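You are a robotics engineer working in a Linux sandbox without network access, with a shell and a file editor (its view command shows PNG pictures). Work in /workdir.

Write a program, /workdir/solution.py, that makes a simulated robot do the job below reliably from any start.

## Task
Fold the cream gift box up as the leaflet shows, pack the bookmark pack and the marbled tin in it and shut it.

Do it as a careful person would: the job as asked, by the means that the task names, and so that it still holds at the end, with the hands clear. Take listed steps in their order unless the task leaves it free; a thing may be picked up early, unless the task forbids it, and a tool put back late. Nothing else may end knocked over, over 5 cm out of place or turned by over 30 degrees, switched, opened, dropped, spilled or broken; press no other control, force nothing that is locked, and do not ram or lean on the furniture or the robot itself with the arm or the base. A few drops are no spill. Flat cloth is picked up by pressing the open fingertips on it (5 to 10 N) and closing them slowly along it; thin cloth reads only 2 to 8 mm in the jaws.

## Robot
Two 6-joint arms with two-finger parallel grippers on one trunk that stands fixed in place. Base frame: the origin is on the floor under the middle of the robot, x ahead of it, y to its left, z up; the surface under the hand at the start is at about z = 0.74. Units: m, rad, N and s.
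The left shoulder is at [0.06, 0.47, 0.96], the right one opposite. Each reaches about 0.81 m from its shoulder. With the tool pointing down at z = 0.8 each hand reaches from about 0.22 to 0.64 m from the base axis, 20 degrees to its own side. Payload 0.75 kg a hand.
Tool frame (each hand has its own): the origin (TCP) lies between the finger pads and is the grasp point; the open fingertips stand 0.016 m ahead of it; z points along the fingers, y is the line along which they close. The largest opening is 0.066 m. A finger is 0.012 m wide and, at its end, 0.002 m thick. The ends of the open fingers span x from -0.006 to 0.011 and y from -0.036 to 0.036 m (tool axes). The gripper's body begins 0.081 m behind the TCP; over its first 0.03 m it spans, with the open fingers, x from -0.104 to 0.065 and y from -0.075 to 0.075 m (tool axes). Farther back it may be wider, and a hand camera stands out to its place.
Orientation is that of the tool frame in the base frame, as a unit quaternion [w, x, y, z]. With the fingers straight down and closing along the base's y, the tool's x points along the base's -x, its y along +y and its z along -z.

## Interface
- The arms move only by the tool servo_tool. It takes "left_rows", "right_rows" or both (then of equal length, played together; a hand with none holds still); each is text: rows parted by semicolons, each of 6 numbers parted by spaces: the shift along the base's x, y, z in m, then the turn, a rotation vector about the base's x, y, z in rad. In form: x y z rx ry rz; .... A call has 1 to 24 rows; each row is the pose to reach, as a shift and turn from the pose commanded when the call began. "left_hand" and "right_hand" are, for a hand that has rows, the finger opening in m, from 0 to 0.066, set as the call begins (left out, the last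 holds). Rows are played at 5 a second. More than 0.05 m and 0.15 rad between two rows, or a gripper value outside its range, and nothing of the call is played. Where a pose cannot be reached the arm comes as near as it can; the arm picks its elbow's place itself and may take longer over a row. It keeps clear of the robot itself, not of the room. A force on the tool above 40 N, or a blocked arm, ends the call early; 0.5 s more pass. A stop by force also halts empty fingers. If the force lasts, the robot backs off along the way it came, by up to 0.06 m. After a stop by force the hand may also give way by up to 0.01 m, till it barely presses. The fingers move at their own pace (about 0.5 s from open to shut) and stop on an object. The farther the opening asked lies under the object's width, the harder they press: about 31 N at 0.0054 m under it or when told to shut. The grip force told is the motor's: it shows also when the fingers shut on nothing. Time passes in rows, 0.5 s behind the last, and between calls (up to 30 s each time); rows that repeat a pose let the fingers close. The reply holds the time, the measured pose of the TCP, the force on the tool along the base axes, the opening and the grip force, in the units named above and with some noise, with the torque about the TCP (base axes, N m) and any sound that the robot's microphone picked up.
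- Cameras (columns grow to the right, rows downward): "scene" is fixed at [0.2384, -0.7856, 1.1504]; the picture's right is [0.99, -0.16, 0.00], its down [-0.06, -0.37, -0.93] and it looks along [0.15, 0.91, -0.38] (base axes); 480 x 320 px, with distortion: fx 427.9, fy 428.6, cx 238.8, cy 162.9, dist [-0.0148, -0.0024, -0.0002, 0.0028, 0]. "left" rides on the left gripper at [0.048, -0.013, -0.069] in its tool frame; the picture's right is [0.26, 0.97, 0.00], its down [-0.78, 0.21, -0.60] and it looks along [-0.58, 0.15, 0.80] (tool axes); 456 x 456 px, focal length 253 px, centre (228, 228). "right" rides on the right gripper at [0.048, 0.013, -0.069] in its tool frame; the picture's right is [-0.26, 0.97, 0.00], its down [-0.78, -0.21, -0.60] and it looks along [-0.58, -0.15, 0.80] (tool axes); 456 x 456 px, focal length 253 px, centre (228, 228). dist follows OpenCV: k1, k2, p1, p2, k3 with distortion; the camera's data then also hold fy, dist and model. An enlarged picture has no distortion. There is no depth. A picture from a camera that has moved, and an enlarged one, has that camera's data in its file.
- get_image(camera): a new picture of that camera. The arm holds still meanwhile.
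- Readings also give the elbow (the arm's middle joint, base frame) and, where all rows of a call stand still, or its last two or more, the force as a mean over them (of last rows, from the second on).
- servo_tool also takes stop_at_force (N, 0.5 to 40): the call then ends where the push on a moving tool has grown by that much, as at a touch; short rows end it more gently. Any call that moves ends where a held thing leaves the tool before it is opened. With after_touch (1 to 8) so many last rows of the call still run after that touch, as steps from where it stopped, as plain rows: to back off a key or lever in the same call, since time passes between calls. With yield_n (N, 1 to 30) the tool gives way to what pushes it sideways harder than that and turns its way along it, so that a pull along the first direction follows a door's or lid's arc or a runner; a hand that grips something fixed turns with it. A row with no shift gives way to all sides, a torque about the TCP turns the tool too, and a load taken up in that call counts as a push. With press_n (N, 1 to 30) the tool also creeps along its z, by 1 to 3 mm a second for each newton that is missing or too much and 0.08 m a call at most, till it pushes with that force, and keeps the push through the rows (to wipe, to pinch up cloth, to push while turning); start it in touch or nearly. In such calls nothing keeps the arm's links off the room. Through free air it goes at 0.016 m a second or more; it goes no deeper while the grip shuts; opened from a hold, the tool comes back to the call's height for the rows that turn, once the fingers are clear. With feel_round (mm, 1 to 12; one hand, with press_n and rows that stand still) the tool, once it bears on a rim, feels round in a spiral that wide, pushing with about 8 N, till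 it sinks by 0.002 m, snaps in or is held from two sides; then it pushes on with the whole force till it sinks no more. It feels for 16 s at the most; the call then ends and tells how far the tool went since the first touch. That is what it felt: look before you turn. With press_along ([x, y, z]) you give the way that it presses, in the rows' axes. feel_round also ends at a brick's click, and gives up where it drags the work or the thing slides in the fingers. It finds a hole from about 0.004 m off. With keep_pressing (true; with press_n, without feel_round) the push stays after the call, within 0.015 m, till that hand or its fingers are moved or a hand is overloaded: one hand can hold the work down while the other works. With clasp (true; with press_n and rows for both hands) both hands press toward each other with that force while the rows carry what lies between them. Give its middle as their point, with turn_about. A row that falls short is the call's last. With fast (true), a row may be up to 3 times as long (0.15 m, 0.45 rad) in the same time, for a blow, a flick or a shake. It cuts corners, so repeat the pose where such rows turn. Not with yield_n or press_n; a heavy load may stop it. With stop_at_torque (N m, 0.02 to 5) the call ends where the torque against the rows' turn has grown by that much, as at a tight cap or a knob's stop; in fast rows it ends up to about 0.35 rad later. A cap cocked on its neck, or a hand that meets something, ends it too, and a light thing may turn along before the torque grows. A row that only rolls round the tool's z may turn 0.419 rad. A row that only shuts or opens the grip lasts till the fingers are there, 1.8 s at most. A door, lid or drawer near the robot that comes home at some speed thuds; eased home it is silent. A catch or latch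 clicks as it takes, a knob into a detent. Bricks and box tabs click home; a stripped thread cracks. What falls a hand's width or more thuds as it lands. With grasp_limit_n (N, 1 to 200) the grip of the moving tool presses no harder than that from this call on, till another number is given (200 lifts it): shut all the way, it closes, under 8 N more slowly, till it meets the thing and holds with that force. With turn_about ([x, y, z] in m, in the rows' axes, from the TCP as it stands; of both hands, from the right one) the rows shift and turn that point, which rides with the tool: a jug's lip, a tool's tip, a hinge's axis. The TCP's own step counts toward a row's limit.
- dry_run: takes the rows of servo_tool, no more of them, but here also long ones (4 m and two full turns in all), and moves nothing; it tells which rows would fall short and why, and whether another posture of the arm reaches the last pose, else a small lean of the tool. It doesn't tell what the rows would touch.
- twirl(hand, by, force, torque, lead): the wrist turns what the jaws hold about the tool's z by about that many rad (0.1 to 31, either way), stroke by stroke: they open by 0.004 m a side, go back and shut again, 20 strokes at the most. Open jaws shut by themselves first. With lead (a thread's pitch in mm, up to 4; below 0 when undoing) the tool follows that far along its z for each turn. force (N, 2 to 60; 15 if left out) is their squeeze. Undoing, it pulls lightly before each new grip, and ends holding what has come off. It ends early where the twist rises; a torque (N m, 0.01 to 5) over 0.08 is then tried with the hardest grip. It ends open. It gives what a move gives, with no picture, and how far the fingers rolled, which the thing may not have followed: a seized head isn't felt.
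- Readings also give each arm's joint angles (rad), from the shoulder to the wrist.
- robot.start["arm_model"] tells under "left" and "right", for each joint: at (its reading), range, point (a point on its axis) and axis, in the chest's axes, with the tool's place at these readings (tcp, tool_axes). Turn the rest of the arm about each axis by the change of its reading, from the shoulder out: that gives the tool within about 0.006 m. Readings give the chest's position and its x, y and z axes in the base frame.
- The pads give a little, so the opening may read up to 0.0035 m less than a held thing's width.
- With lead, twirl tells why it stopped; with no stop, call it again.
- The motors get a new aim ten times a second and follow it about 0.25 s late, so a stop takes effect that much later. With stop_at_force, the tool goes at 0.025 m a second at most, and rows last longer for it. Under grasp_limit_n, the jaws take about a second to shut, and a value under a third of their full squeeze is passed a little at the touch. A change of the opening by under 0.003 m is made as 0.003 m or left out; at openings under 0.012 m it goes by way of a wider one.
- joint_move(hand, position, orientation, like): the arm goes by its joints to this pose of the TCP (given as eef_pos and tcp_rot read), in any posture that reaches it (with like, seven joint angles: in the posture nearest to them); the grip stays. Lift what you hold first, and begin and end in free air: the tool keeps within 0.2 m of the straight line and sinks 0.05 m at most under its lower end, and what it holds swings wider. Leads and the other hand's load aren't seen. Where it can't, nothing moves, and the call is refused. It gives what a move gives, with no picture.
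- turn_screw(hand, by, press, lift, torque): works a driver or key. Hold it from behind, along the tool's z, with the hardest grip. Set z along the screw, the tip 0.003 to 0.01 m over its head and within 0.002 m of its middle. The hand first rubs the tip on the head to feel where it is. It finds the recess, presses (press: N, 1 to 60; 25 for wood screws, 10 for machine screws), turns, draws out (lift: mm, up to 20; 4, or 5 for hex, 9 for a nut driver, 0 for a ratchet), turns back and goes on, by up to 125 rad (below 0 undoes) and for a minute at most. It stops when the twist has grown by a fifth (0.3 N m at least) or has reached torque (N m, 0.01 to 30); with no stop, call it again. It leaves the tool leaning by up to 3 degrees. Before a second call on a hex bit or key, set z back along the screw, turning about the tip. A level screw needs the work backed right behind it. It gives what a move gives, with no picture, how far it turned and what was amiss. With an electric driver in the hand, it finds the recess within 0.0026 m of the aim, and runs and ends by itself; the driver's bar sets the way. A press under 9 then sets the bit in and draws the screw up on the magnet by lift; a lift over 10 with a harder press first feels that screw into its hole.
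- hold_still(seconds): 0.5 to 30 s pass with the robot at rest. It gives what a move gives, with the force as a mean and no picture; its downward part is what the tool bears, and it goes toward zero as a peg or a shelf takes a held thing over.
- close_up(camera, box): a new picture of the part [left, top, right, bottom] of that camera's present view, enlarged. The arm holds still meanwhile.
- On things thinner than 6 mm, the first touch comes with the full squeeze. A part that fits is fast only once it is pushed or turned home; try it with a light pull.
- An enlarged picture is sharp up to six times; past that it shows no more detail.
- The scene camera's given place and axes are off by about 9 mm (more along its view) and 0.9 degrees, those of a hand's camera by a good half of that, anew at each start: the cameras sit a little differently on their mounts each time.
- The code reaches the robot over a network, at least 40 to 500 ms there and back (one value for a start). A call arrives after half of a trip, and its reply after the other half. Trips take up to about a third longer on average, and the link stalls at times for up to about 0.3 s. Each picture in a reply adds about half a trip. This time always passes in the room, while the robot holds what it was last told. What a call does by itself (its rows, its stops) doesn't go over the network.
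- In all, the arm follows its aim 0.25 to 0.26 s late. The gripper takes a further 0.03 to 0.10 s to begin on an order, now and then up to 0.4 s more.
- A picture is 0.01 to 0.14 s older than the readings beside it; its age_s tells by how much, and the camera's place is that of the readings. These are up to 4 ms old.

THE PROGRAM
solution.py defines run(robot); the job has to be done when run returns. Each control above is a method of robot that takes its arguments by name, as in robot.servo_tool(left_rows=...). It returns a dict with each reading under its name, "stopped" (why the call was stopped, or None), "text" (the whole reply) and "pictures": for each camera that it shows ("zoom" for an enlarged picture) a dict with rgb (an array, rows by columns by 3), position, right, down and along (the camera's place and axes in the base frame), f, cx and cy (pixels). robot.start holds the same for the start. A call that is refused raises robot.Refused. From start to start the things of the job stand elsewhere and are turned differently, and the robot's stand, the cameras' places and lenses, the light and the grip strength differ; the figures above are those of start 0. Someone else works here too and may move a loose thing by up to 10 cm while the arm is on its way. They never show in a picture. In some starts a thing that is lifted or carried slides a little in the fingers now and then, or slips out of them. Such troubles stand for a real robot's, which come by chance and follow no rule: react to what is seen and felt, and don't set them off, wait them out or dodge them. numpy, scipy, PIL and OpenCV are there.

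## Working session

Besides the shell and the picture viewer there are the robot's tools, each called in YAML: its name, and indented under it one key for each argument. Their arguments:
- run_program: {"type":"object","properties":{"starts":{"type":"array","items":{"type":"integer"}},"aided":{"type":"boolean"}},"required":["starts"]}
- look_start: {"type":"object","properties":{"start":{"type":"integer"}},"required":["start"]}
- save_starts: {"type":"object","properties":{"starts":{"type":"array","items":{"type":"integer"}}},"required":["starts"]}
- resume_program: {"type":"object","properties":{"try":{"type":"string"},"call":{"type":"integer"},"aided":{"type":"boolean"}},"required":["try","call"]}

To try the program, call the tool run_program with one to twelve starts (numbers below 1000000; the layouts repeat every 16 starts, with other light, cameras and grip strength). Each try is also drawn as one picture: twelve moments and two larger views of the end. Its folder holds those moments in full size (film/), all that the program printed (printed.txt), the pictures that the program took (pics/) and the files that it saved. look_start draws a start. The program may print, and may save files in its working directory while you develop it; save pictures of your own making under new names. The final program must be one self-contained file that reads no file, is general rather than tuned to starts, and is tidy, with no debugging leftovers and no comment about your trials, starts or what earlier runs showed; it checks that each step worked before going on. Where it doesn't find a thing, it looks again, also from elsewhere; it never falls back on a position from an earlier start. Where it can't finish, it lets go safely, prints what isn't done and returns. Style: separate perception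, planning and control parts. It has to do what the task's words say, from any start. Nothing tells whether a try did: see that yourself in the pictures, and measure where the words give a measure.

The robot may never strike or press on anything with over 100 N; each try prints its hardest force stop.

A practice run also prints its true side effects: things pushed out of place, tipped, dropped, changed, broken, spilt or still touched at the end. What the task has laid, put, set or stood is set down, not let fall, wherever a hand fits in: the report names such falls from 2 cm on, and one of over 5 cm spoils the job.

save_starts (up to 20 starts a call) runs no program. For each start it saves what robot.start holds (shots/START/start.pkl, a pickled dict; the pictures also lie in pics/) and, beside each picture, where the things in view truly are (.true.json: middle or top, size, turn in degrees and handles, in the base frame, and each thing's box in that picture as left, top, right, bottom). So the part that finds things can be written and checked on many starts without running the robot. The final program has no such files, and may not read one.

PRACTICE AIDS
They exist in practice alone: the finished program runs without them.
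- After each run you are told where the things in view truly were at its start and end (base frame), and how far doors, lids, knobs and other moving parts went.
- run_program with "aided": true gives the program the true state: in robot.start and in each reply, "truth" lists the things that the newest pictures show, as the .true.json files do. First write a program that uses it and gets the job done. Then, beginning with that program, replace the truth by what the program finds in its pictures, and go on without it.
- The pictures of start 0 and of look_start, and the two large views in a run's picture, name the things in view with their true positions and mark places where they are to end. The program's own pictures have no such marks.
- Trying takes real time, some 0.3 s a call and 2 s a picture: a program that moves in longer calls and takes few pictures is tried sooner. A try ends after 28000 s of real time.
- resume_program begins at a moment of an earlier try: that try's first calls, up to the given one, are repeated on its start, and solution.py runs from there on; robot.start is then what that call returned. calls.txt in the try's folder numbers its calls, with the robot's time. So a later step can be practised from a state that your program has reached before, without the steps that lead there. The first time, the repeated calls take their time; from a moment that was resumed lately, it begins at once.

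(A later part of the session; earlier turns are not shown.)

```bash
cd /workdir; cat src/a_geometry.py src/b_shapes.py
```

```text
"""Folds the gift box, packs the bookmark pack and the tin in it, and shuts it.

Lengths are in mm and forces in N. Joint angles are in rad, all other angles in degrees.
A spot is (x, y, yaw) on the table. In the box's own frame x runs along the front wall,
y from the front wall to the lid and z up from the table.

The parts: geometry, shapes of the things, perception, planning, control, skills, the job.
"""
import itertools
import re
from collections import namedtuple

import cv2
import numpy as np
from scipy import ndimage
from scipy.optimize import least_squares
from scipy.spatial.transform import Rotation


class Trouble(Exception):
    """A step did not go as planned."""


# ======================================================================================
# Geometry
# ======================================================================================

DEG = np.pi / 180
UP = np.array([0., 0., 1.])
TABLE = 740.
HANDS = ('left', 'right')
SHOULDER = {'left': np.array([60., 470., 960.]), 'right': np.array([60., -470., 960.])}
UPPER_ARM = np.array([59.55, 0., 300.])
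FOREARM = 300.
WRIST_TO_TCP = 199.8
TIP = np.array([2.5, 0., 16.])  # between the fingertips, in the tool frame
WIDE = 66.

# Balls (x, y, z, radius) that fill the hand, in the tool frame.
HAND_BALLS = np.array([(2, 25, 0, 16), (2, -25, 0, 16), (0, 30, -45, 30), (0, -30, -45, 30),
                       (0, 55, -100, 22), (0, -55, -100, 22), (-80, 0, -105, 26),
                       (45, 0, -90, 24), (0, 0, -140, 45), (0, 0, -200, 45)], float)


def sind(angle):
    return np.sin(angle * DEG)


def cosd(angle):
    return np.cos(angle * DEG)


def heading(angle):
    return np.array([cosd(angle), sind(angle)])


def wrapped(angle):
    return (angle + 180) % 360 - 180


def unit(vector):
    return vector / np.maximum(np.linalg.norm(vector, axis=-1, keepdims=True), 1e-9)


def rotation(vector):
    return Rotation.from_rotvec(vector).as_matrix()


def rotvec(matrix):
    return Rotation.from_matrix(matrix).as_rotvec()


def about(axis, radians):
    """Rotation matrices about coordinate axis 0, 1 or 2."""
    i, j = (axis + 1) % 3, (axis + 2) % 3
    matrix = np.zeros(np.shape(radians) + (3, 3))
    matrix[..., axis, axis] = 1
    matrix[..., i, i] = matrix[..., j, j] = np.cos(radians)
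    matrix[..., j, i] = np.sin(radians)
    matrix[..., i, j] = -np.sin(radians)
    return matrix


def frame_of(spot):
    """Axes and origin of one spot or of many."""
    spot = np.asarray(spot, float)
    return about(2, spot[..., 2] * DEG), spot * [1, 1, 0] + TABLE * UP


def to_world(spot, points):
    axes, origin = frame_of(spot)
    return np.atleast_2d(points) @ np.swapaxes(axes, -1, -2) + origin[..., None, :]


def to_local(spot, points):
    axes, origin = frame_of(spot)
    return (points - origin) @ axes


def grid(*axes):
    return np.stack(np.meshgrid(*axes, indexing='ij'), -1).reshape(-1, len(axes)).astype(float)


def arm_frames(hand, joints):
    """The TCP, the tool's axes, and each joint's axis and a point on it."""
    turns = list(itertools.accumulate(map(about, (2, 1, 1, 2, 1, 2), joints), np.matmul))
    shoulder = SHOULDER[hand]
    elbow = shoulder + turns[1] @ UPPER_ARM
    wrist = elbow + FOREARM * turns[2][:, 2]
    axes = np.array([turn[:, k] for turn, k in zip(turns, (2, 1, 1, 2, 1, 2))])
    pivots = np.array([shoulder, shoulder, elbow, wrist, wrist, wrist])
    return wrist + WRIST_TO_TCP * turns[5][:, 2], turns[5], axes, pivots


def tool_pose(hand, joints):
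    return arm_frames(hand, joints)[:2]


def joints_for(hand, tcp, turn):
    """Joint angles, elbow up, for one tool pose or for many."""
    x, y, z = np.moveaxis(tcp - WRIST_TO_TCP * turn[..., 2] - SHOULDER[hand], -1, 0)
    upper, crank = np.linalg.norm(UPPER_ARM), np.arctan2(UPPER_ARM[0], UPPER_ARM[2])
    bend = np.arccos(np.clip((x * x + y * y + z * z - upper ** 2 - FOREARM ** 2)
                             / (2 * upper * FOREARM), -1, 1))
    waist = np.arctan2(y, x)
    shoulder = (np.arctan2(np.hypot(x, y), z) - crank
                - np.arctan2(FOREARM * np.sin(bend), upper + FOREARM * np.cos(bend)))
    elbow = bend + crank
    rest = np.swapaxes(about(2, waist) @ about(1, shoulder + elbow), -1, -2) @ turn
    return np.stack([waist, shoulder, elbow, np.arctan2(rest[..., 1, 2], rest[..., 0, 2]),
                     np.arccos(np.clip(rest[..., 2, 2], -1, 1)),
                     np.arctan2(rest[..., 2, 1], -rest[..., 2, 0])], -1)


def hand_turn(closing, lean=(0, 0)):
    """Fingers down and closing along a level direction, the wrist leaning over by `lean`."""
    across = np.array([closing[0], closing[1], 0.])
    upright = np.stack([np.cross(across, -UP), across, -UP], 1)
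    return rotation(np.cross(UP, [lean[0], lean[1], 0.]) * DEG) @ upright


class Aim(namedtuple('Aim', 'tip turn force torque')):
    """A goal for a hand: the point between the fingertips, the tool's axes, and the force
    and the torque about the TCP (N m) that the hand is to exert there."""

    @property
    def tcp(self):
        return self.tip - self.turn @ TIP

    def shifted(self, shift):
        return self._replace(tip=self.tip + shift)

    def raised(self, height):
        return aim(self.tip + height * UP, self.turn)

    def at(self, spot):
        axes, origin = frame_of(spot)
        return Aim(axes @ self.tip + origin, axes @ self.turn, axes @ self.force, axes @ self.torque)

    def toward(self, other, part):
        turn = rotation(rotvec(other.turn @ self.turn.T) * part) @ self.turn
        mix = lambda a, b: a + (b - a) * part
        return Aim(mix(self.tip, other.tip), turn, mix(self.force, other.force),
                   mix(self.torque, other.torque))


def aim(point, turn, finger=0., push=(0, 0, 0)):
    """Puts on `point` the fingertip that lies `finger` off the middle, along the closing axis."""
    push = np.asarray(push, float)
    lever = turn @ (TIP + [0, finger, 0]) / 1000
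    return Aim(np.asarray(point, float) - finger * turn[:, 1], turn, push, np.cross(lever, push))


# ======================================================================================
# Shapes of the things
# ======================================================================================

CARD = 2.8  # thickness
HALF_WIDTH, HALF_DEPTH, WALL = 91.5, 66.6, 47.1
RIM, INNER, LID, FLAP = 6.7, 44., 122.9, 39.2
EAR_CREASE, WING_CREASE = 63.2, 87.
BLANK_MIDDLE = np.array([0., 55., 0.])

# Usual colours of the surfaces. Card turns from SHADED to LIT as it faces up.
COLOURS = {'table': (84, 100, 95), 'card': (205, 192, 178), 'shaded': (125, 98, 70),
           'cut': (70, 55, 40), 'print': (105, 120, 185), 'red': (190, 75, 75),
           'band': (195, 165, 130), 'green': (55, 125, 60), 'glare': (170, 205, 180),
           'metal': (50, 58, 52)}


def colour_code(rgb):
    """Brightness and two hues, such that light and colour cast only add a constant."""
    red, green, blue = np.moveaxis(np.log(np.asarray(rgb, np.float32) + 12), -1, 0)
    return np.stack([red, 3 * (red - green), 1.5 * (blue - green)], -1)


class Slab:
    """A convex outline with a thickness: one rigid piece of a thing."""

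    def __init__(self, part, outline, low=0., high=CARD, looks=('card', 'card', 'cut'), creases=()):
        corners = np.array(outline, float)
        self.part = part
        sides = np.roll(corners, -1, 0) - corners
        normals = unit(sides[:, ::-1] * [1, -1])
        normals *= np.sign(np.sum(normals * (corners - corners.mean(0)), 1))[:, None]
        self.normals = np.vstack([UP, -UP, np.c_[normals, np.zeros(len(corners))]])
        self.levels = np.r_[high, -low, np.sum(normals * corners, 1)]
        faces = list(looks[:2]) + ['card' if k in creases else looks[2] for k in range(len(corners))]
        self.codes = colour_code([COLOURS[face] for face in faces])
        self.is_card = np.array([face == 'card' for face in faces])
        self.corners = np.c_[corners, np.full(len(corners), high)]
        points, tangents = [], []
        for corner, side in zip(corners, sides):
            count = int(round(np.linalg.norm(side) / 7))
            for k, z in itertools.product(range(count), (low, high) if high - low > 1 else (high,)):
                points.append([*(corner + side * (k + .5) / count), z])
                tangents.append([*unit(side), 0])
        self.points, self.tangents = np.array(points), np.array(tangents)

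    def first_hit(self, eye, rays):
        """For rays in the slab's own frame: how far off it is met (or inf), and on which face."""
        slope = rays @ self.normals.T
        reach = (self.levels - self.normals @ eye) / np.where(abs(slope) < 1e-9, 1e-9, slope)
        entries = np.where(slope < 0, reach, -np.inf)
        entry, leaving = entries.max(1), np.where(slope >= 0, reach, np.inf).min(1)
        return np.where((entry > 0) & (entry < leaving), entry, np.inf), entries.argmax(1)


def mirrored(*right_half):
    return list(right_half) + [(-x, y) for x, y in reversed(right_half)]


def band(half_width, near, far):
    return mirrored((half_width, near), (half_width, far))


Crease = namedtuple('Crease', 'parent point outward')


def box_pieces():
    """The blank's creases and slabs, as it lies flat."""
    creases = {'front': Crease('base', (0, -HALF_DEPTH), (0, -1)),
               'rim': Crease('front', (0, -113.7), (0, -1)),
               'inner': Crease('rim', (0, -120.4), (0, -1)),
               'back': Crease('base', (0, HALF_DEPTH), (0, 1)),
               'lid': Crease('back', (0, 113.6), (0, 1)),
               'flap': Crease('lid', (0, 236.5), (0, 1))}
    slabs = [Slab('base', band(HALF_WIDTH, -HALF_DEPTH, HALF_DEPTH), creases=range(4)),
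             Slab('front', band(HALF_WIDTH, -65.5, -114.5), creases=(1, 3)),
             Slab('rim', band(88, -112.6, -121.5), creases=(1, 3)),
             Slab('inner', mirrored((88, -119.6), (85, -164.3)), creases=(3,)),
             Slab('back', band(HALF_WIDTH, 65.5, 113.6), creases=(1, 3)),
             Slab('lid', band(88, 112.5, 237), looks=('card', 'print', 'card')),
             Slab('flap', mirrored((82, 235.5), (70.5, 275.7)), creases=(3,))]
    for side, sign in (('near', -1), ('far', 1)):
        flip = lambda *corners: [(sign * x, y) for x, y in corners]
        wall, wing = side + ' side', side + ' wing'
        front_ear, back_ear = side + ' front ear', side + ' back ear'
        creases.update({wall: Crease('base', (sign * HALF_WIDTH, 0), (sign, 0)),
                        front_ear: Crease(wall, (0, -EAR_CREASE), (0, -1)),
                        back_ear: Crease(wall, (0, EAR_CREASE), (0, 1)),
                        wing: Crease('lid', (sign * WING_CREASE, 185), (sign, 0))})
        slabs += [
            Slab(wall, flip((90.4, -63.2), (138.7, -63.2), (138.7, 63.2), (90.4, 63.2)), creases=(0, 2, 3)),
            Slab(front_ear, flip((94, -62), (136.4, -62), (136.4, -103), (125.5, -122.2), (94, -122.2)),
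                 creases=(0,)),
            Slab(back_ear, flip((94, 62), (136.4, 62), (136.4, 98), (126, 116.7), (94, 116.7)), creases=(0,)),
            Slab(wing, flip((87, 231), (87, 120.5), (94, 120.5), (110, 133), (126, 165), (126, 217)),
                 creases=(0,)),
            Slab('inner', flip((32, -163), (67, -163), (65, -167.4), (34, -167.4))),
            Slab('base', flip((32, -61.7), (68.5, -61.7), (68.5, -57), (32, -57)), CARD, CARD + .1,
                 ('table',) * 3)]
    return creases, slabs


class Thing:
    """Slabs joined by creases. `values` holds the spot and then each crease's angle;
    `doubts` holds how far each of them may be off."""

    def __init__(self, name, slabs, creases=()):
        self.name, self.slabs, self.creases = name, slabs, dict(creases)
        self.index = {crease: 3 + k for k, crease in enumerate(self.creases)}
        self.values = np.zeros(3 + len(self.creases))
        self.doubts = np.r_[100., 100., 100., np.full(len(self.creases), .1)]

    @property
    def spot(self):
        return self.values[:3].copy()

    def __getitem__(self, crease):
        return self.values[self.index[crease]]

    def expect(self, crease, angle, doubt):
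        self.values[self.index[crease]], self.doubts[self.index[crease]] = angle, doubt

    def frames(self, values=None):
        """Axes and origin of each slab."""
        values = self.values if values is None else values
        parts = {'base': frame_of(values[:3])}
        for (name, crease), angle in zip(self.creases.items(), values[3:]):
            axes, origin = parts[crease.parent]
            x, y = crease.outward
            turn = about(0, y * angle * DEG) if y else about(1, -x * angle * DEG)
            pivot = np.array([*crease.point, CARD / 2])
            parts[name] = axes @ turn, origin + axes @ (pivot - turn @ pivot)
        return [parts[slab.part] for slab in self.slabs]

    def corners(self):
        """The slabs' corners in the thing's own frame."""
        frames = self.frames(np.r_[0, 0, 0, self.values[3:]])
        return np.vstack([slab.corners @ axes.T + origin - TABLE * UP
                          for slab, (axes, origin) in zip(self.slabs, frames)])


class Item(Thing):
    """A rigid thing to pack. Its width lies along its x."""

    def __init__(self, name, width, length, height, slabs):
        super().__init__(name, slabs)
        self.width, self.length, self.height = width, length, height
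        self.is_round = width == length


def make_box():
    creases, slabs = box_pieces()
    return Thing('box', slabs, creases)


def make_pack():
    return Item('bookmark pack', 42, 100, 18,
                [Slab('base', band(21, -50, 50), 0, 18, ('red', 'shaded', 'shaded')),
                 Slab('base', band(21, -15, 15), 18, 18.1, ('band',) * 3)])


def make_tin(look='green'):
    outline = [25.7 * heading(angle) for angle in range(0, 360, 18)]
    return Item('tin', 51, 51, 20, [Slab('base', outline, 0, 20, (look, look, 'metal'))])
```

```bash
cd /workdir; cat src/c_perception.py
```

```text
# ======================================================================================
# Perception
# ======================================================================================

TABLE_CODE, SHADED_CODE = colour_code([COLOURS['table'], COLOURS['shaded']])

# The corners of one finger, in the tool frame, with y counted from its inner face.
FINGER = np.array([(x, y, z) for z, x_range, thickness in ((17, (-4, 9), 3), (-20, (-18, 23), 18),
                                                           (-50, (-30, 35), 30))
                   for x in x_range for y in (-1, thickness)], float)


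class Camera:
    """A pinhole. The columns of `axes` are the picture's right, its down and the line of sight."""

    def __init__(self, position, axes, focal=250., centre=(0., 0.)):
        self.position, self.axes, self.focal, self.centre = position, axes, focal, np.array(centre)

    def project(self, points):
        seen = (points - self.position) @ self.axes
        depth = np.where(seen[..., 2:] > 5, seen[..., 2:], np.nan)
        return self.centre + self.focal * seen[..., :2] / depth

    def rays(self, pixels):
        return unit(np.c_[(pixels - self.centre) / self.focal, np.ones(len(pixels))]) @ self.axes.T

    def moved(self, twist):
        return Camera(self.position + twist[:3], rotation(twist[3:]) @ self.axes, self.focal, self.centre)


def stated_camera(picture):
    """The camera of a picture, placed as the robot reads it."""
    left, _, right = np.linalg.svd(np.array([picture['right'], picture['down'], picture['along']]).T)
    return Camera(1000 * np.array(picture['position']), left @ right, picture['f'],
                  (picture['cx'] - .5, picture['cy'] - .5))


class View:
    """A picture, its camera, and which of its pixels the robot itself hides."""

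    def __init__(self, picture, camera):
        self.camera = camera
        self.code = colour_code(picture['rgb'])
        self.hidden = np.zeros(self.code.shape[:2], np.uint8)
        self.blurred = {}

    def hide_fingers(self, tcp, turn, opening):
        for sign in (1, -1):
            pixels = self.camera.project((FINGER + [0, opening / 2, 0]) * [1, sign, 1] @ turn.T + tcp)
            pixels = pixels[np.isfinite(pixels[:, 0])].astype(np.int32)
            cv2.fillConvexPoly(self.hidden, cv2.convexHull(pixels), 1)

    def hide_balls(self, centres, radii):
        depths = (centres - self.camera.position) @ self.camera.axes[:, 2]
        for pixel, radius, depth in zip(self.camera.project(centres), radii, depths):
            if depth > radius:
                cv2.circle(self.hidden, tuple(int(v) for v in pixel), int(self.camera.focal * radius / depth), 1, -1)

    def colours(self, pixels, blur):
        """Colour codes at a two-dimensional array of pixels; NaN where nothing is seen."""
        blur = round(2 * blur) / 2 + .2
        if blur not in self.blurred:
            self.blurred[blur] = cv2.GaussianBlur(self.code, (0, 0), blur)
            self.blurred[blur][cv2.dilate(self.hidden, np.ones((int(2 * blur) + 3,) * 2)) > 0] = np.nan
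        pixels = np.clip(np.nan_to_num(pixels, nan=-9), -9, 9999).astype(np.float32)
        return cv2.remap(self.blurred[blur], pixels, None, cv2.INTER_LINEAR, borderValue=(np.nan,) * 3)


def render(pieces, eye, rays):
    """How far each ray gets among the (slab, frame) pieces, and the colour code that it meets."""
    depths, codes = np.full(len(rays), np.inf), np.tile(TABLE_CODE, (len(rays), 1))
    for slab, (axes, origin) in pieces:
        depth, face = slab.first_hit((eye - origin) @ axes, rays @ axes)
        nearer = depth < depths
        shade = slab.is_card * np.clip(1 - 1.2 * slab.normals @ axes[2], 0, 1)
        palette = slab.codes + shade[:, None] * (SHADED_CODE - slab.codes)
        depths[nearer], codes[nearer] = depth[nearer], palette[face[nearer]]
    return depths, codes


class Edges:
    """The points on a thing's edges at which a camera should see a change of colour, `reach`
    pixels to either side."""

    def __init__(self, thing, values, camera, reach, others=()):
        frames = thing.frames(values)
        pieces = list(zip(thing.slabs, frames))
        pieces += [piece for other in others for piece in zip(other.slabs, other.frames())]
        self.thing, self.chosen = thing, slice(None)
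        points = self.points_at(values)
        tangents = np.vstack([slab.tangents @ axes.T for slab, (axes, _) in zip(thing.slabs, frames)])
        pixels = camera.project(points)
        runs = np.nan_to_num(camera.project(points + tangents) - pixels)
        pixels, normals = np.nan_to_num(pixels), unit(runs[:, ::-1] * [1, -1])
        probes = np.vstack([pixels, pixels - reach * normals, pixels + reach * normals])
        depths, codes = render(pieces, camera.position, camera.rays(probes))
        distances = np.linalg.norm(points - camera.position, axis=1)
        contrast = np.subtract(*np.split(codes, 3)[1:])
        strength = np.linalg.norm(contrast, axis=1)
        foreshortening = np.linalg.norm(runs, axis=1) * distances / camera.focal
        self.chosen = (depths[:len(points)] > distances - 1.5) & (strength > .25) & (foreshortening > .3)
        parts = np.concatenate([[slab.part] * len(slab.points) for slab in thing.slabs])
        self.points, self.pixels, self.normals, self.parts, self.strength, self.contrast = (
            array[self.chosen] for array in (points, pixels, normals, parts, strength, unit(contrast)))

    def points_at(self, values):
        return np.vstack([slab.points @ axes.T + origin for slab, (axes, origin)
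                          in zip(self.thing.slabs, self.thing.frames(values))])[self.chosen]

    def responses(self, view, offsets, reach):
        """How much of the expected change of colour shows at each offset across each edge."""
        if not len(self.points):
            return np.zeros((0, len(offsets)))
        side = lambda shift: view.colours(
            self.pixels[:, None] + (offsets + shift)[:, None] * self.normals[:, None], reach * .4)
        change = np.einsum('nok,nk->no', side(-reach) - side(reach), self.contrast)
        return change / self.strength[:, None]


def evidence(responses):
    """Edges that show count for a guess, edges that are missing count against it."""
    return np.nansum(np.clip(responses, -.3, .8) - .2, -1)


class Template:
    """Pairs of points to either side of a thing's edges, for coarse searches in steps of `step`."""

    def __init__(self, thing, values, eye, step, most, others=()):
        self.step, self.middle = step, to_world(values[:3], [0, 0, 0])[0]
        sight = unit(self.middle - eye)
        right = unit(np.cross(sight, [0, 1, 0]))
        camera = Camera(eye, np.stack([right, np.cross(sight, right), sight], 1), np.linalg.norm(self.middle - eye))
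        edges = Edges(thing, values, camera, .8 * step, others)
        sparse = slice(None, None, 1 + len(edges.points) // most)
        rays = [camera.rays(edges.pixels + sign * .8 * step * edges.normals) for sign in (-1, 1)]
        self.sides = [(eye + ray * (edges.points[:, 2:] - eye[2]) / ray[:, 2:])[sparse] for ray in rays]
        self.expected = (edges.contrast / edges.strength[:, None])[sparse]

    def best(self, guesses, place, views):
        """The guess that the pictures bear out best. `place` moves points as guesses say."""
        scores = np.zeros(len(guesses))
        for start in range(0, len(guesses), 4000):
            chunk = slice(start, start + 4000)
            sides = [place(guesses[chunk], side) for side in self.sides]
            for view in views:
                blur = .35 * self.step * view.camera.focal / np.linalg.norm(self.middle - view.camera.position)
                first, second = (view.colours(view.camera.project(side), blur) for side in sides)
                scores[chunk] += evidence(np.einsum('snk,nk->sn', first - second, self.expected))
        return guesses[scores.argmax()]


def steps_up_to(limit, size):
    return size * np.arange(-np.ceil(limit / size), np.ceil(limit / size) + 1)


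def search_spot(thing, values, views, span, turn_span, step, others=()):
    """The best spot within `span` and `turn_span` of the given one."""
    eye = views[0].camera.position if span < 150 else to_world(values[:3], 600 * UP)[0]
    template = Template(thing, values, eye, step, 200 if span > 50 else 600, others)
    shifts = steps_up_to(span, step)
    turns = steps_up_to(turn_span, step / DEG / np.linalg.norm(thing.corners(), axis=1).max())
    place = lambda spots, points: to_world(spots, to_local(values[:3], points))
    return template.best(values[:3] + grid(shifts, shifts, turns), place, views)


def search_camera(thing, view, span):
    """The camera, turned by up to `span` about each of its axes so that the thing shows best."""
    eye = view.camera.position
    template = Template(thing, thing.values, eye, 8, 200)
    turns = steps_up_to(span * DEG, 7 / np.linalg.norm(template.middle - eye))
    guesses = grid(turns, turns, steps_up_to(span * DEG, 2 * DEG)) @ view.camera.axes.T
    best = template.best(guesses, lambda turns, points: eye + (points - eye) @ rotation(turns), [view])
    return view.camera.moved(np.r_[0, 0, 0, best])


def search_angle(thing, values, crease, view, others):
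    """The angle of one crease, within its doubt, that the picture bears out best."""
    k = thing.index[crease]
    angles = thing.values[k] + np.arange(-2.5 * thing.doubts[k], 2.5 * thing.doubts[k] + 1, 2.5)
    scores = []
    for angle in angles[angles > -3]:
        edges = Edges(thing, np.r_[values[:k], angle, values[k + 1:]], view.camera, 2, others)
        best = np.max(edges.responses(view, np.arange(-2., 2.5), 2), 1)
        scores.append(evidence(best - .15) - .5 * ((angle - thing.values[k]) / thing.doubts[k]) ** 2)
    return angles[angles > -3][np.argmax(scores)]


Fit = namedtuple('Fit', 'values doubts camera camera_covariance seen matched')


def refine(thing, values, view, camera_doubts, radii, others=()):
    """Draws the thing's edges onto those of the picture, by moving the thing and the camera as
    far as their doubts allow. `radii` tells how many pixels off to look, round by round."""
    count = len(values)
    prior = np.r_[thing.values, np.zeros(6)]
    firmness = np.r_[thing.doubts, camera_doubts] ** -2.
    state = np.r_[values, np.zeros(6)]
    for radius in radii:
        camera = view.camera.moved(state[count:])
        reach = max(1.5, radius / 3)
        edges = Edges(thing, state[:count], camera, reach, others)
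        offsets = np.arange(-radius - .5, radius + .6, .5)
        responses = edges.responses(view, offsets, reach)
        seen = np.isfinite(responses[:, abs(offsets) <= 2.5]).all(1)
        responses = np.nan_to_num(responses)
        peaks = 1 + np.argmax((responses * np.exp(-.5 * (offsets / radius) ** 2))[:, 1:-1], 1)
        before, peak, after = (responses[np.arange(len(peaks)), peaks + k] for k in (-1, 0, 1))
        found = offsets[peaks] + .25 * np.clip((after - before) / np.maximum(2 * peak - before - after, 1e-3), -1, 1)
        trust = seen * np.clip(2.5 * peak - .3, 0, 1) * np.minimum(edges.strength, 1)
        across = lambda shift: np.sum((camera.project(edges.points + shift) - edges.pixels) * edges.normals, 1)
        gradient = np.nan_to_num(np.stack([across(axis) for axis in np.eye(3)], 1))
        motions = [edges.points_at(state[:count] + change) - edges.points for change in .1 * np.eye(count)]
        jacobian = np.c_[np.einsum('pnk,nk->np', 10 * np.array(motions), gradient), -gradient,
                         -np.cross(edges.points - camera.position, gradient)]
        change, scale = np.zeros(count + 6), max(.8, radius / 3)
        for _ in range(6):
            misfit = found - jacobian @ change
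            weights = trust / (1 + (misfit / scale) ** 2) ** 2 / (2 * scale) ** 2
            covariance = np.linalg.inv(jacobian.T @ (jacobian * weights[:, None]) + np.diag(firmness))
            change = covariance @ (jacobian.T @ (weights * found) + firmness * (prior - state))
        state += change
    matched = seen & (peak > .25) & (abs(misfit) < 1.3)
    return Fit(state[:count], np.sqrt(np.diag(covariance))[:count], view.camera.moved(state[count:]),
               covariance[count:, count:], edges.parts[seen], edges.parts[matched])


def quality(fit):
    """The share of the edges in view that were found where the fit puts them."""
    return len(fit.matched) / (len(fit.seen) + 8)


CALIBRATED = np.array([.3, .3, 1., .002, .002, .001])
UNCALIBRATED = np.array([15., 15., 15., .08, .08, .08])


def locate(thing, view, span, others=()):
    """Fits a thing that lies within `span` of its last spot to a calibrated picture."""
    values = thing.values.copy()
    turns = 0 if getattr(thing, 'is_round', False) else 1
    turn_span = min(span * (.3 if thing.creases else 1), 90)
    if span > 25:
        values[:3] = search_spot(thing, values, [view], span, turns * turn_span, 10, others)
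        span, turn_span = 10, 4 if thing.creases else 12
    values[:3] = search_spot(thing, values, [view], span, turns * turn_span, 3, others)
    for crease, k in thing.index.items():
        if thing.doubts[k] > 2.5:
            values[k] = search_angle(thing, values, crease, view, others)
    return refine(thing, values, view, CALIBRATED, (5, 3, 2, 2), others)


class HandEye:
    """Where a hand and its camera truly are: constant offsets of the joints and of the camera
    on its mount, learnt from pictures of the flat blank."""

    SPREAD = np.r_[.02, .02, .02, .04, .04, .07, 4., 4., 4., .01, .01, .01]
    NOISE = np.diag([.6, .6, .6, .002, .002, .002]) ** 2

    def __init__(self, hand, tcp, turn, camera):
        self.hand, self.offsets = hand, np.zeros(12)
        self.mount = (camera.position - tcp) @ turn, turn.T @ camera.axes

    def joints_of(self, stated):
        turn = stated.axes @ self.mount[1].T
        return joints_for(self.hand, stated.position - turn @ self.mount[0], turn)

    def tool(self, joints):
        return tool_pose(self.hand, joints + self.offsets[:6])

    def camera(self, joints, offsets=None):
        offsets = self.offsets if offsets is None else offsets
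        tcp, turn = tool_pose(self.hand, joints + offsets[:6])
        return tcp + turn @ (self.mount[0] + offsets[6:9]), turn @ rotation(offsets[9:]) @ self.mount[1]


class Calibration:
    """Finds both hands' offsets, and the spots at which the blank lay, from all its sightings."""

    def __init__(self, eyes):
        self.eyes, self.spots, self.sightings = eyes, [], []

    def count(self, hand):
        return sum(sighting[0] == hand for sighting in self.sightings)

    def add(self, hand, joints, fit):
        """Takes in where the camera was found to be, from the blank at its latest spot."""
        axes, origin = frame_of(fit.values[:3])
        whitening = np.linalg.inv(np.linalg.cholesky(fit.camera_covariance + HandEye.NOISE))
        self.sightings.append((hand, joints, len(self.spots) - 1, whitening,
                               (fit.camera.position - origin) @ axes, axes.T @ fit.camera.axes))
        start = np.concatenate([self.eyes[hand].offsets for hand in HANDS] + self.spots)
        solution = least_squares(self._misfits, start, args=(start[24:],), x_scale='jac', loss='soft_l1', f_scale=2).x
        self.eyes['left'].offsets, self.eyes['right'].offsets = solution[:12], solution[12:24]
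        self.spots = list(solution[24:].reshape(-1, 3))

    def _misfits(self, state, spots):
        misfits = [state[:24] / np.tile(HandEye.SPREAD, 2), (state[24:] - spots) / 100]
        for hand, joints, k, whitening, position, axes in self.sightings:
            offsets = state[:12] if hand == 'left' else state[12:24]
            due_position, due_axes = self.eyes[hand].camera(joints, offsets)
            turn, origin = frame_of(state[24 + 3 * k:27 + 3 * k])
            misfits.append(whitening @ np.r_[origin + turn @ position - due_position,
                                             rotvec(turn @ axes @ due_axes.T)])
        return np.concatenate(misfits)


class TableMap:
    """Where the table top lies bare, and where something stands on it or beside it."""

    CELL, CORNER, SHAPE = 8., np.array([120., -640.]), (100, 170)

    def __init__(self, sightings, covered):
        """`sightings` pairs each view with the things that lay in it; `covered` are things
        that are taken to have table under them."""
        cells = self.CORNER + self.CELL * grid(*map(range, self.SHAPE))
        cells = np.c_[cells, np.full(len(cells), TABLE)]
        bare, other = np.zeros((2, len(cells)))
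        for view, things in sightings:
            rays = unit(cells - view.camera.position)
            pieces = [piece for thing in things for piece in zip(thing.slabs, thing.frames())]
            screened = np.isfinite(render(pieces, view.camera.position, rays)[0])
            colours = view.colours(view.camera.project(cells)[:, None], 1.5)[:, 0]
            near_blank = ndimage.binary_dilation(screened.reshape(self.SHAPE), iterations=6).ravel()
            screened = ndimage.binary_dilation(screened.reshape(self.SHAPE)).ravel()
            seen = np.isfinite(colours[:, 0]) & ~screened & (rays[:, 2] < -.45)
            if np.sum(seen & near_blank) > 30:
                usual = np.quantile(colours[seen & near_blank, 1], .3)
                alike = colours[:, 1] < usual + .25
                bare += seen & alike
                other += seen & ~alike
        under = [render(zip(thing.slabs, thing.frames()), to_world(thing.spot, 5000 * UP)[0],
                        unit(cells - to_world(thing.spot, 5000 * UP)[0]))[0] < np.inf for thing in covered]
        table = (2 * bare > other) | (np.any(under, 0) & (other == 0))
        table = ndimage.median_filter(table.reshape(self.SHAPE), 3)
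        table = ndimage.binary_fill_holes(ndimage.binary_closing(table, iterations=3))
        table = ndimage.binary_opening(table, iterations=3)
        patches, _ = ndimage.label(table)
        self.table = patches == 1 + np.argmax(np.bincount(patches[table])[1:])
        in_front = (np.cumsum(self.table, 0) == 0) & self.table.any(0)
        self.standing = ~self.table & ~in_front
        depth = lambda area: self.CELL * (ndimage.distance_transform_edt(area) - ndimage.distance_transform_edt(~area))
        self._support, self._clearance = depth(self.table), depth(~self.standing)

    def _read(self, field, points):
        index = np.moveaxis((points[..., :2] - self.CORNER) / self.CELL, -1, 0)
        return ndimage.map_coordinates(field, index, order=1, mode='nearest')

    def support(self, points):
        """How far inside the table's edges the points lie."""
        return self._read(self._support, points)

    def clearance(self, points):
        """How far the points lie from anything that stands."""
        return self._read(self._clearance, points)
```

```bash
cd /workdir; cat src/d_planning.py
```

```text
# ======================================================================================
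# Planning: the hands' gestures, in the box's frame
# ======================================================================================

Site = namedtuple('Site', 'creases point outward length')
CLAW_SITES = {'far side': Site(('far side',), (HALF_WIDTH, 15), (1, 0), 47.2),
              'near side': Site(('near side',), (-HALF_WIDTH, 0), (-1, 0), 47.2),
              'strip': Site(('rim', 'inner'), (0, -117), (0, -1), 47.3),
              'near wing': Site(('near wing',), (-WING_CREASE, 185), (-1, 0), 39),
              'far wing': Site(('far wing',), (WING_CREASE, 185), (1, 0), 39),
              'flap': Site(('flap',), (0, 236.5), (0, 1), FLAP)}

Ear = namedtuple('Ear', 'hand x y closing lean')
EARS = {'near back ear': Ear('left', -1, 1, -1, (0, 0)), 'far back ear': Ear('left', 1, 1, -1, (0, 15)),
        'near front ear': Ear('right', -1, -1, 1, (0, 0)), 'far front ear': Ear('right', 1, -1, 1, (-8, -20))}

# Where and how one hand holds the box down while the other works.
Hold = namedtuple('Hold', 'hand point turn opening')
HOLD_FRONT_WALL = Hold('right', (0, -90, 5), hand_turn((-1, 0), (0, -35)), 60)
HOLD_BACK_WALL = Hold('left', (0, 100, 5), hand_turn((1, 0), (0, 35)), 60)
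HOLD_BASE_FROM_BEHIND = Hold('left', (0, 5, 5), hand_turn((1, 0), (0, 38)), 60)
HOLD_BASE_FROM_FRONT = Hold('right', (0, 4, 5), hand_turn((1, 0), (0, -30)), 60)
HOLD_RIM = Hold('right', (0, -58, 52), hand_turn((-1, 0), (0, -35)), 60)
HOLD_RIM_LOW = Hold('right', (0, -56, 49), hand_turn((0, 1), (0, -50)), 0)
PRESS_RIM = Hold('right', (0, -62, 51), hand_turn((-1, 0), (0, -10)), 60)
PRESS_LID = Hold('left', (0, -25, 51), hand_turn((1, 0), (0, 20)), 60)


def pressing(hold, force=0.):
    return aim(hold.point, hold.turn, push=-force * UP)


def springback(peak):
    """The angle at which a crease comes to rest after it was folded to `peak`."""
    return max(0., .56 * (peak - 12))


def claw_aim(site, inset, roll, opening, height=0., press=0.):
    """One finger stands on the card, `inset` from the crease. The other lies beyond the free
    edge, and lifts it as the hand rolls."""
    outward = np.array(site.outward)
    point = [*(site.point - inset * outward), height + 2.5 + 2 * sind(max(roll, 0))]
    return aim(point, hand_turn(abs(outward), -roll * outward), -outward.sum() * opening / 2, -press * UP)


def ear_aim(ear, angle, height=30., outward=0., force=0.):
    """The fingers stand astride an ear that is turned in by `angle`."""
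    along = np.array([-ear.x * sind(angle), ear.y * cosd(angle)])
    ahead = np.array([-ear.x * cosd(angle), -ear.y * sind(angle)])
    point = np.array([ear.x * (HALF_WIDTH + outward), ear.y * EAR_CREASE]) + 42 * along
    return aim([*point, height], hand_turn(ear.closing * ahead, along * (along @ ear.lean)),
               push=[*(force * ahead), 0])


def strip_point(front, rim, inner, along, off=CARD / 2):
    """(y, z) of a point of the inner wall, `along` from its crease and `off` toward its outside."""
    total = front + rim + inner
    return np.array([-HALF_DEPTH, CARD / 2]) + (WALL * heading(180 - front) + RIM * heading(180 - front - rim)
                                                + along * heading(180 - total) + off * heading(270 - total))


def lid_point(back, lid, along, off=0.):
    """(y, z) of a point of the lid, `along` from its crease and `off` toward its inside."""
    return (np.array([HALF_DEPTH, CARD / 2]) + WALL * heading(back) + along * heading(back + lid)
            + off * heading(back + lid + 90))


def midline_aim(point, lean, finger=0., push=(0, 0)):
    """An aim on the box's midline, given as (y, z), with the fingers closing along y."""
    return aim([0, *point], hand_turn((0, 1), (0, lean)), finger, [0, *push])


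def wing_aim(back, lid, force=0.):
    """The fingers pinch the near wing, to lift the lid and the back wall by it."""
    turn = hand_turn((1, 0), (0, .6 * min(0, 62 - back - lid)))
    return aim([-WING_CREASE, *lid_point(back, lid, 92, 22)], turn, push=[0, *(force * heading(back + lid + 100))])


def lid_aim(back, lid, along, lean, force=0., gap=0.):
    """The leading finger pushes the lid from behind: at first with its flank on the lid's far
    edge, later with its tip. The other finger trails, to back up the back wall."""
    slope = max(back + lid, 110 - lean)
    point = (lid_point(back, lid, LID + CARD / 2, -CARD / 2) - (LID + CARD / 2 - along) * heading(slope)
             + 2 * heading(slope - 90) + [gap, 0])
    return midline_aim(point, lean, -32, force * heading(back + lid + 90))


def flap_aim(back, lid, flap, off=3.4, force=0.):
    """The shut fingertips push the flap toward the box."""
    slope = back + lid + flap
    point = lid_point(back, lid, LID) + 27 * heading(slope) + off * heading(slope - 90)
    return midline_aim(point, -40, push=force * heading(slope + 90))


# ======================================================================================
# Planning: where the box has to lie, and how things get there
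# ======================================================================================

LOWEST_JOINTS = np.array([-2.5, -1.5, .35, -2.85, .2, -2.9])
HIGHEST_JOINTS = np.array([2.5, 1.15, 2.9, 2.85, 2.1, 2.9])
BODY_FRONT, BODY_TOP = 168., 875.
REACH_OF_STANDING = TABLE + 300


def excess(amount):
    return np.maximum(amount, 0)


def strain(hand, aims, spots, ground=None, margin=0.):
    """By about how many mm the aims, given in the frame of each spot, are out of reach or
    too near the robot's body or anything that stands."""
    axes, origin = frame_of(np.atleast_2d(spots))
    total = np.zeros(len(origin))
    for goal in aims:
        tcp, turn = axes @ goal.tcp + origin, axes @ goal.turn
        joints = joints_for(hand, tcp, turn)
        beyond = np.maximum(joints - HIGHEST_JOINTS, LOWEST_JOINTS - joints)
        balls, radii = tcp[:, None] + HAND_BALLS[:, :3] @ np.swapaxes(turn, 1, 2), HAND_BALLS[:, 3]
        inside = np.minimum(BODY_FRONT - balls[..., 0], BODY_TOP - balls[..., 2]) + radii
        if ground:
            low = balls[..., 2] < REACH_OF_STANDING
            inside = np.maximum(inside, np.where(low, radii - ground.clearance(balls), -99))
        total += excess(200 * beyond.max(1) + margin) + excess(inside.max(1) + margin)
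    return total


class Station:
    """What a piece of work asks of the box's spot: reach for the hands, and table under them."""

    SPOTS = grid(range(340, 521, 10), range(-80, 241, 10), range(-20, 21, 5))

    def __init__(self, usual, aims, presses):
        self.usual, self.aims, self.presses = np.array(usual), aims, np.array(presses, float)

    def strain(self, spots, box, ground, margin=0.):
        spots = np.atleast_2d(spots)
        total = sum(strain(hand, [goal for name, goal in self.aims if name == hand], spots, ground, margin)
                    for hand in HANDS)
        total += excess(margin + 8 - ground.support(to_world(spots, self.presses))).max(1)
        return total + excess(margin + 5 - ground.clearance(to_world(spots, box.corners()))).max(1)

    def suits(self, box, ground):
        near = abs(wrapped(box.spot[2])) < 25 and np.linalg.norm(box.spot[:2] - self.usual) < 150
        return near and self.strain(box.spot, box, ground)[0] < 1

    def best_spot(self, box, ground):
        cost = 5 * self.strain(self.SPOTS, box, ground, 10) + 20 * self.strain(self.SPOTS, box, ground)
        cost += np.linalg.norm(self.SPOTS[:, :2] - self.usual, axis=1) + 3 * abs(self.SPOTS[:, 2])
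        return self.SPOTS[cost.argmin()]


def claw_station(usual, *names):
    sites = [CLAW_SITES[name] for name in names]
    aims = [('left', claw_aim(site, *stance)) for site in sites
            for stance in ((14, -2.5, WIDE), (24, 25, 50), (30, 46, 10))]
    return Station(usual, aims, [claw_aim(site, 14, 0, 0).tip for site in sites])


def held_station(usual, hold, hand, aims):
    return Station(usual, [(hold.hand, pressing(hold))] + [(hand, goal) for goal in aims],
                   [np.add(hold.point, [side, 0, 0]) for side in (-30, 30)])


def ear_station(hold, names):
    aims = [ear_aim(EARS[name], angle) for name in names for angle in range(0, 161, 40)]
    return held_station((390, 10), hold, EARS[names[0]].hand, aims)


def joint_station(*stations):
    return Station(np.mean([station.usual for station in stations], 0),
                   [pair for station in stations for pair in station.aims],
                   np.vstack([station.presses for station in stations]))


BACK_EARS, FRONT_EARS = ('near back ear', 'far back ear'), ('near front ear', 'far front ear')
STATIONS = {
    'sides': claw_station((390, 120), 'far side', 'near side'),
    'strip': claw_station((390, 120), 'strip'),
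    'back ears': ear_station(HOLD_FRONT_WALL, BACK_EARS),
    'front ears': ear_station(HOLD_BACK_WALL, FRONT_EARS),
    'front': held_station((390, 40), HOLD_BASE_FROM_BEHIND, 'right',
                          [midline_aim((-175, 5), -40), midline_aim((-63, 17), 5), pressing(PRESS_RIM)]),
    'wings': claw_station((400, 20), 'near wing', 'far wing', 'flap'),
    'back': held_station((400, 20), HOLD_BASE_FROM_FRONT, 'left', [wing_aim(0, 0), wing_aim(80, 8)]),
    'pack': Station((390, 0), [('right', aim((x, 0, 8), hand_turn((0, 1), (-lean, 0))))
                               for x, lean in ((-28, 0), (54, 20))], [(-50, 0, 0), (50, 0, 0)]),
    'shut': held_station((400, 20), HOLD_RIM_LOW, 'left', [lid_aim(34, 0, 85, 42, gap=25), lid_aim(90, 90, 55, 35)])}


def route(thing, goal, pivot, ground, others=()):
    """Spots along which a thing slides to `goal`, turning about its point `pivot` on the
    way at wherever there is most room."""
    start, corners = thing.spot, thing.corners()
    ends = [to_world(spot, pivot)[0, :2] for spot in (start, goal)]
    turn = wrapped(goal[2] - start[2])
    parts = np.linspace(0, 1, 31)
    options = [(np.linspace(*ends, len(parts)), turn * parts)]
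    if abs(turn) > 60 and thing.creases:
        for via, way in itertools.product(grid(range(380, 521, 20), range(0, 221, 20)), (turn, turn - 360 * np.sign(turn))):
            path = [np.interp(parts, (0, .15, .85, 1), (a, b, b, c)) for a, b, c in zip(ends[0], via, ends[1])]
            options.append((np.transpose(path), way * np.interp(parts, (.15, .85), (0, 1))))

    def spots_of(path, turned):
        yaws = start[2] + turned
        return np.c_[path - (about(2, yaws * DEG) @ pivot)[:, :2], yaws]

    def cost(spots):
        points = to_world(spots, corners)
        room = np.minimum(ground.clearance(points), points[..., 0] - BODY_FRONT)
        for other in others:
            room = np.minimum(room, np.linalg.norm(points[..., :2] - other.spot[:2], axis=2) - other.length / 2)
        room = np.minimum(room.min(1), ground.support(to_world(spots, pivot))[:, 0] - 60)
        return excess(20 - room).sum() + .02 * np.linalg.norm(np.diff(spots, axis=0), axis=1).sum()

    return min((spots_of(*option) for option in options), key=cost)


def drag_stroke(holds, spots, ground):
    """Of the ways to press on a thing, the one that takes it farthest along the spots, and how far."""
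    def worth(hold):
        strains = strain(hold.hand, [pressing(hold)], spots, ground)
        tips = np.add(hold.point, np.outer([-.5, .5], hold.opening * hold.turn[:, 1]))
        strains += excess(5 - ground.support(to_world(spots, tips)).min(1))
        axes, origin = frame_of(spots)
        joints = joints_for(hold.hand, axes @ pressing(hold).tcp + origin, axes @ hold.turn)
        strains[1:] += abs(np.diff(joints, axis=0)).max(1) > 1
        count = np.argmax(np.r_[strains, 1] > 0)
        return count, -(joints[:max(count, 1), 1].max() + .1 * abs(joints[0, 5]) - .5 * hold.turn[2, 2] - .5)

    best = max(holds, key=worth)
    return best, worth(best)[0]


def drag_holds(hand, points, opening, leans):
    return [Hold(hand, np.add(point, 3 * sind(lean) * UP), hand_turn(heading(way), lean * heading(way + side)), opening)
            for point, way, lean, side in itertools.product(points, range(0, 360, 30), leans, (-90, 90))]


def box_holds(box):
    """The ways to press on the box, as far as it is folded, in order to slide it."""
    if box['back'] > 5:
        return [HOLD_BASE_FROM_FRONT._replace(turn=hand_turn((1, 0), (0, -lean))) for lean in (30, 15)] + [HOLD_RIM]
    if box['far side'] > 5 or box['near side'] > 5:
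        return [Hold('left', (0, y, 3.5), hand_turn((1, 0), (0, lean)), WIDE) for y in (150, 180) for lean in (0, 15)]
    return drag_holds('left', [(0, 55, 3), (0, 140, 3), (0, -30, 3)], WIDE, (0, 20))


def is_in_the_way(item):
    """Whether an item lies where the blank or the hands need the room."""
    x, y, _ = to_world(item.spot, item.corners()).T
    return np.any((y > -188) & (y < 420) & (x < 600))


def parking_spot(item, ground, things):
    """A free spot for an item, to the right of the work and within easy reach."""
    spots = grid(range(300, 521, 15), range(-380, -244, 15), [0.])
    spots[:, 2] = item.spot[2] if item.is_round else min((-90, 90, -270, 270), key=lambda yaw: abs(yaw - item.spot[2]))
    paths = np.linspace(item.spot, spots, 12)
    room = np.minimum(ground.support(spots) - item.length / 2 - 10, ground.clearance(spots) - 100)
    for other in things:
        outline = to_world(other.spot, other.corners())[:, :2]
        gaps = np.linalg.norm(paths[..., None, :2] - outline, axis=3).min(2) - item.length / 2
        room = np.minimum(room, np.minimum(gaps[-1] - 45, gaps[3:].min(0)))
    return spots[np.argmin(10 * excess(-room) + np.linalg.norm(spots[:, :2] - [400, -290], axis=1))]


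def packing_moves(item, box, place, ground, things):
    """The aims at which the right hand takes an item and sets it down at `place` in the box,
    and the item's yaw there; None if it cannot be taken where it lies."""
    outlines = np.vstack([to_world(thing.spot, np.vstack([slab.points @ axes.T + origin - TABLE * UP for slab, (axes, origin)
                                                         in zip(thing.slabs, thing.frames(np.r_[0, 0, 0, thing.values[3:]]))]))
                          for thing in things])
    options = []
    for way, closing, lean in itertools.product(range(0, 360, 20 if item.is_round else 180), (90, 270), range(-25, 26, 5)):
        grip = lambda point, angle: aim(point, hand_turn(heading(angle), lean * heading(angle + 90)))
        height = 4 + 5 * abs(sind(lean))
        take, put = grip((0, 0, height), way), grip((*place, height + CARD), closing)
        fingers = to_world(item.spot, np.outer([-38, 38], [*heading(way), 0]))
        crowding = excess(12 - np.linalg.norm(outlines[:, None, :2] - fingers[:, :2], axis=2).min())
        cost = crowding + strain('right', [take], item.spot, ground, 4)[0] + strain('right', [put], box.spot, ground, 4)[0]
        take = take.at(item.spot)
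        rolls = [joints_for('right', goal.tcp, goal.turn)[5] for goal in (take, put.at(box.spot))]
        options.append((cost + .05 * abs(lean) + .3 * abs(rolls[0] - rolls[1]), cost, take, put, closing - way))
    _, cost, take, put, yaw = min(options, key=lambda option: option[0])
    return (take, put, yaw) if cost < 6 else None


def viewpoints(hand, target, count, ground=None, distances=(270, 380)):
    """Aims from which a hand's camera sees `target`: the steepest first, then ones that differ most."""
    options = []
    for distance, slant, way, roll in itertools.product(distances + (480,), range(0, 61, 12), range(0, 360, 30), range(0, 360, 45)):
        turn = hand_turn(heading(roll), slant * heading(way))
        eye = target - distance * turn[:, 2]
        turn = turn @ about(1, 20 * DEG)
        goal = aim(eye + turn @ (TIP - [48, 0, -69]), turn)
        own_side = (eye[1] * np.sign(SHOULDER[hand][1]) > -90) and eye[0] < min(target[0] + 40, 560)
        if own_side and goal.tip[2] > TABLE + 120 and (slant or not way):
            options.append((slant + 40 * (distance not in distances) - .05 * min(distance, 380), goal))
    costs = np.array([cost for cost, _ in options])
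    tcps, turns = np.array([goal.tcp for _, goal in options]), np.array([goal.turn for _, goal in options])
    joints = joints_for(hand, tcps, turns)
    usable = np.all((joints > LOWEST_JOINTS + [0, 0, 0, .9, .25, .4]) & (joints < HIGHEST_JOINTS - [0, .05, 0, .9, .05, .4]), 1)
    usable &= (tcps[:, 0] - 200 * turns[:, 0, 2] > 170)
    if ground:
        usable &= ground.clearance(tcps) > 90
    if not usable.any():
        raise Trouble('the %s hand has no view of the work' % hand)
    costs += 8 * abs(joints[:, 5]) + 1e6 * ~usable
    usable &= costs < costs.min() + 55
    chosen, gaps = [costs.argmin()], np.where(usable, np.inf, -1)
    while len(chosen) < count:
        gaps = np.minimum(gaps, np.linalg.norm((joints - joints[chosen[-1]]) * [3, 2, 2, 1.2, 1.5, .6], axis=1))
        chosen.append(gaps.argmax())
    return [options[k][1] for k in chosen[:1] + sorted(chosen[1:], key=lambda k: joints[k, 5])]
```

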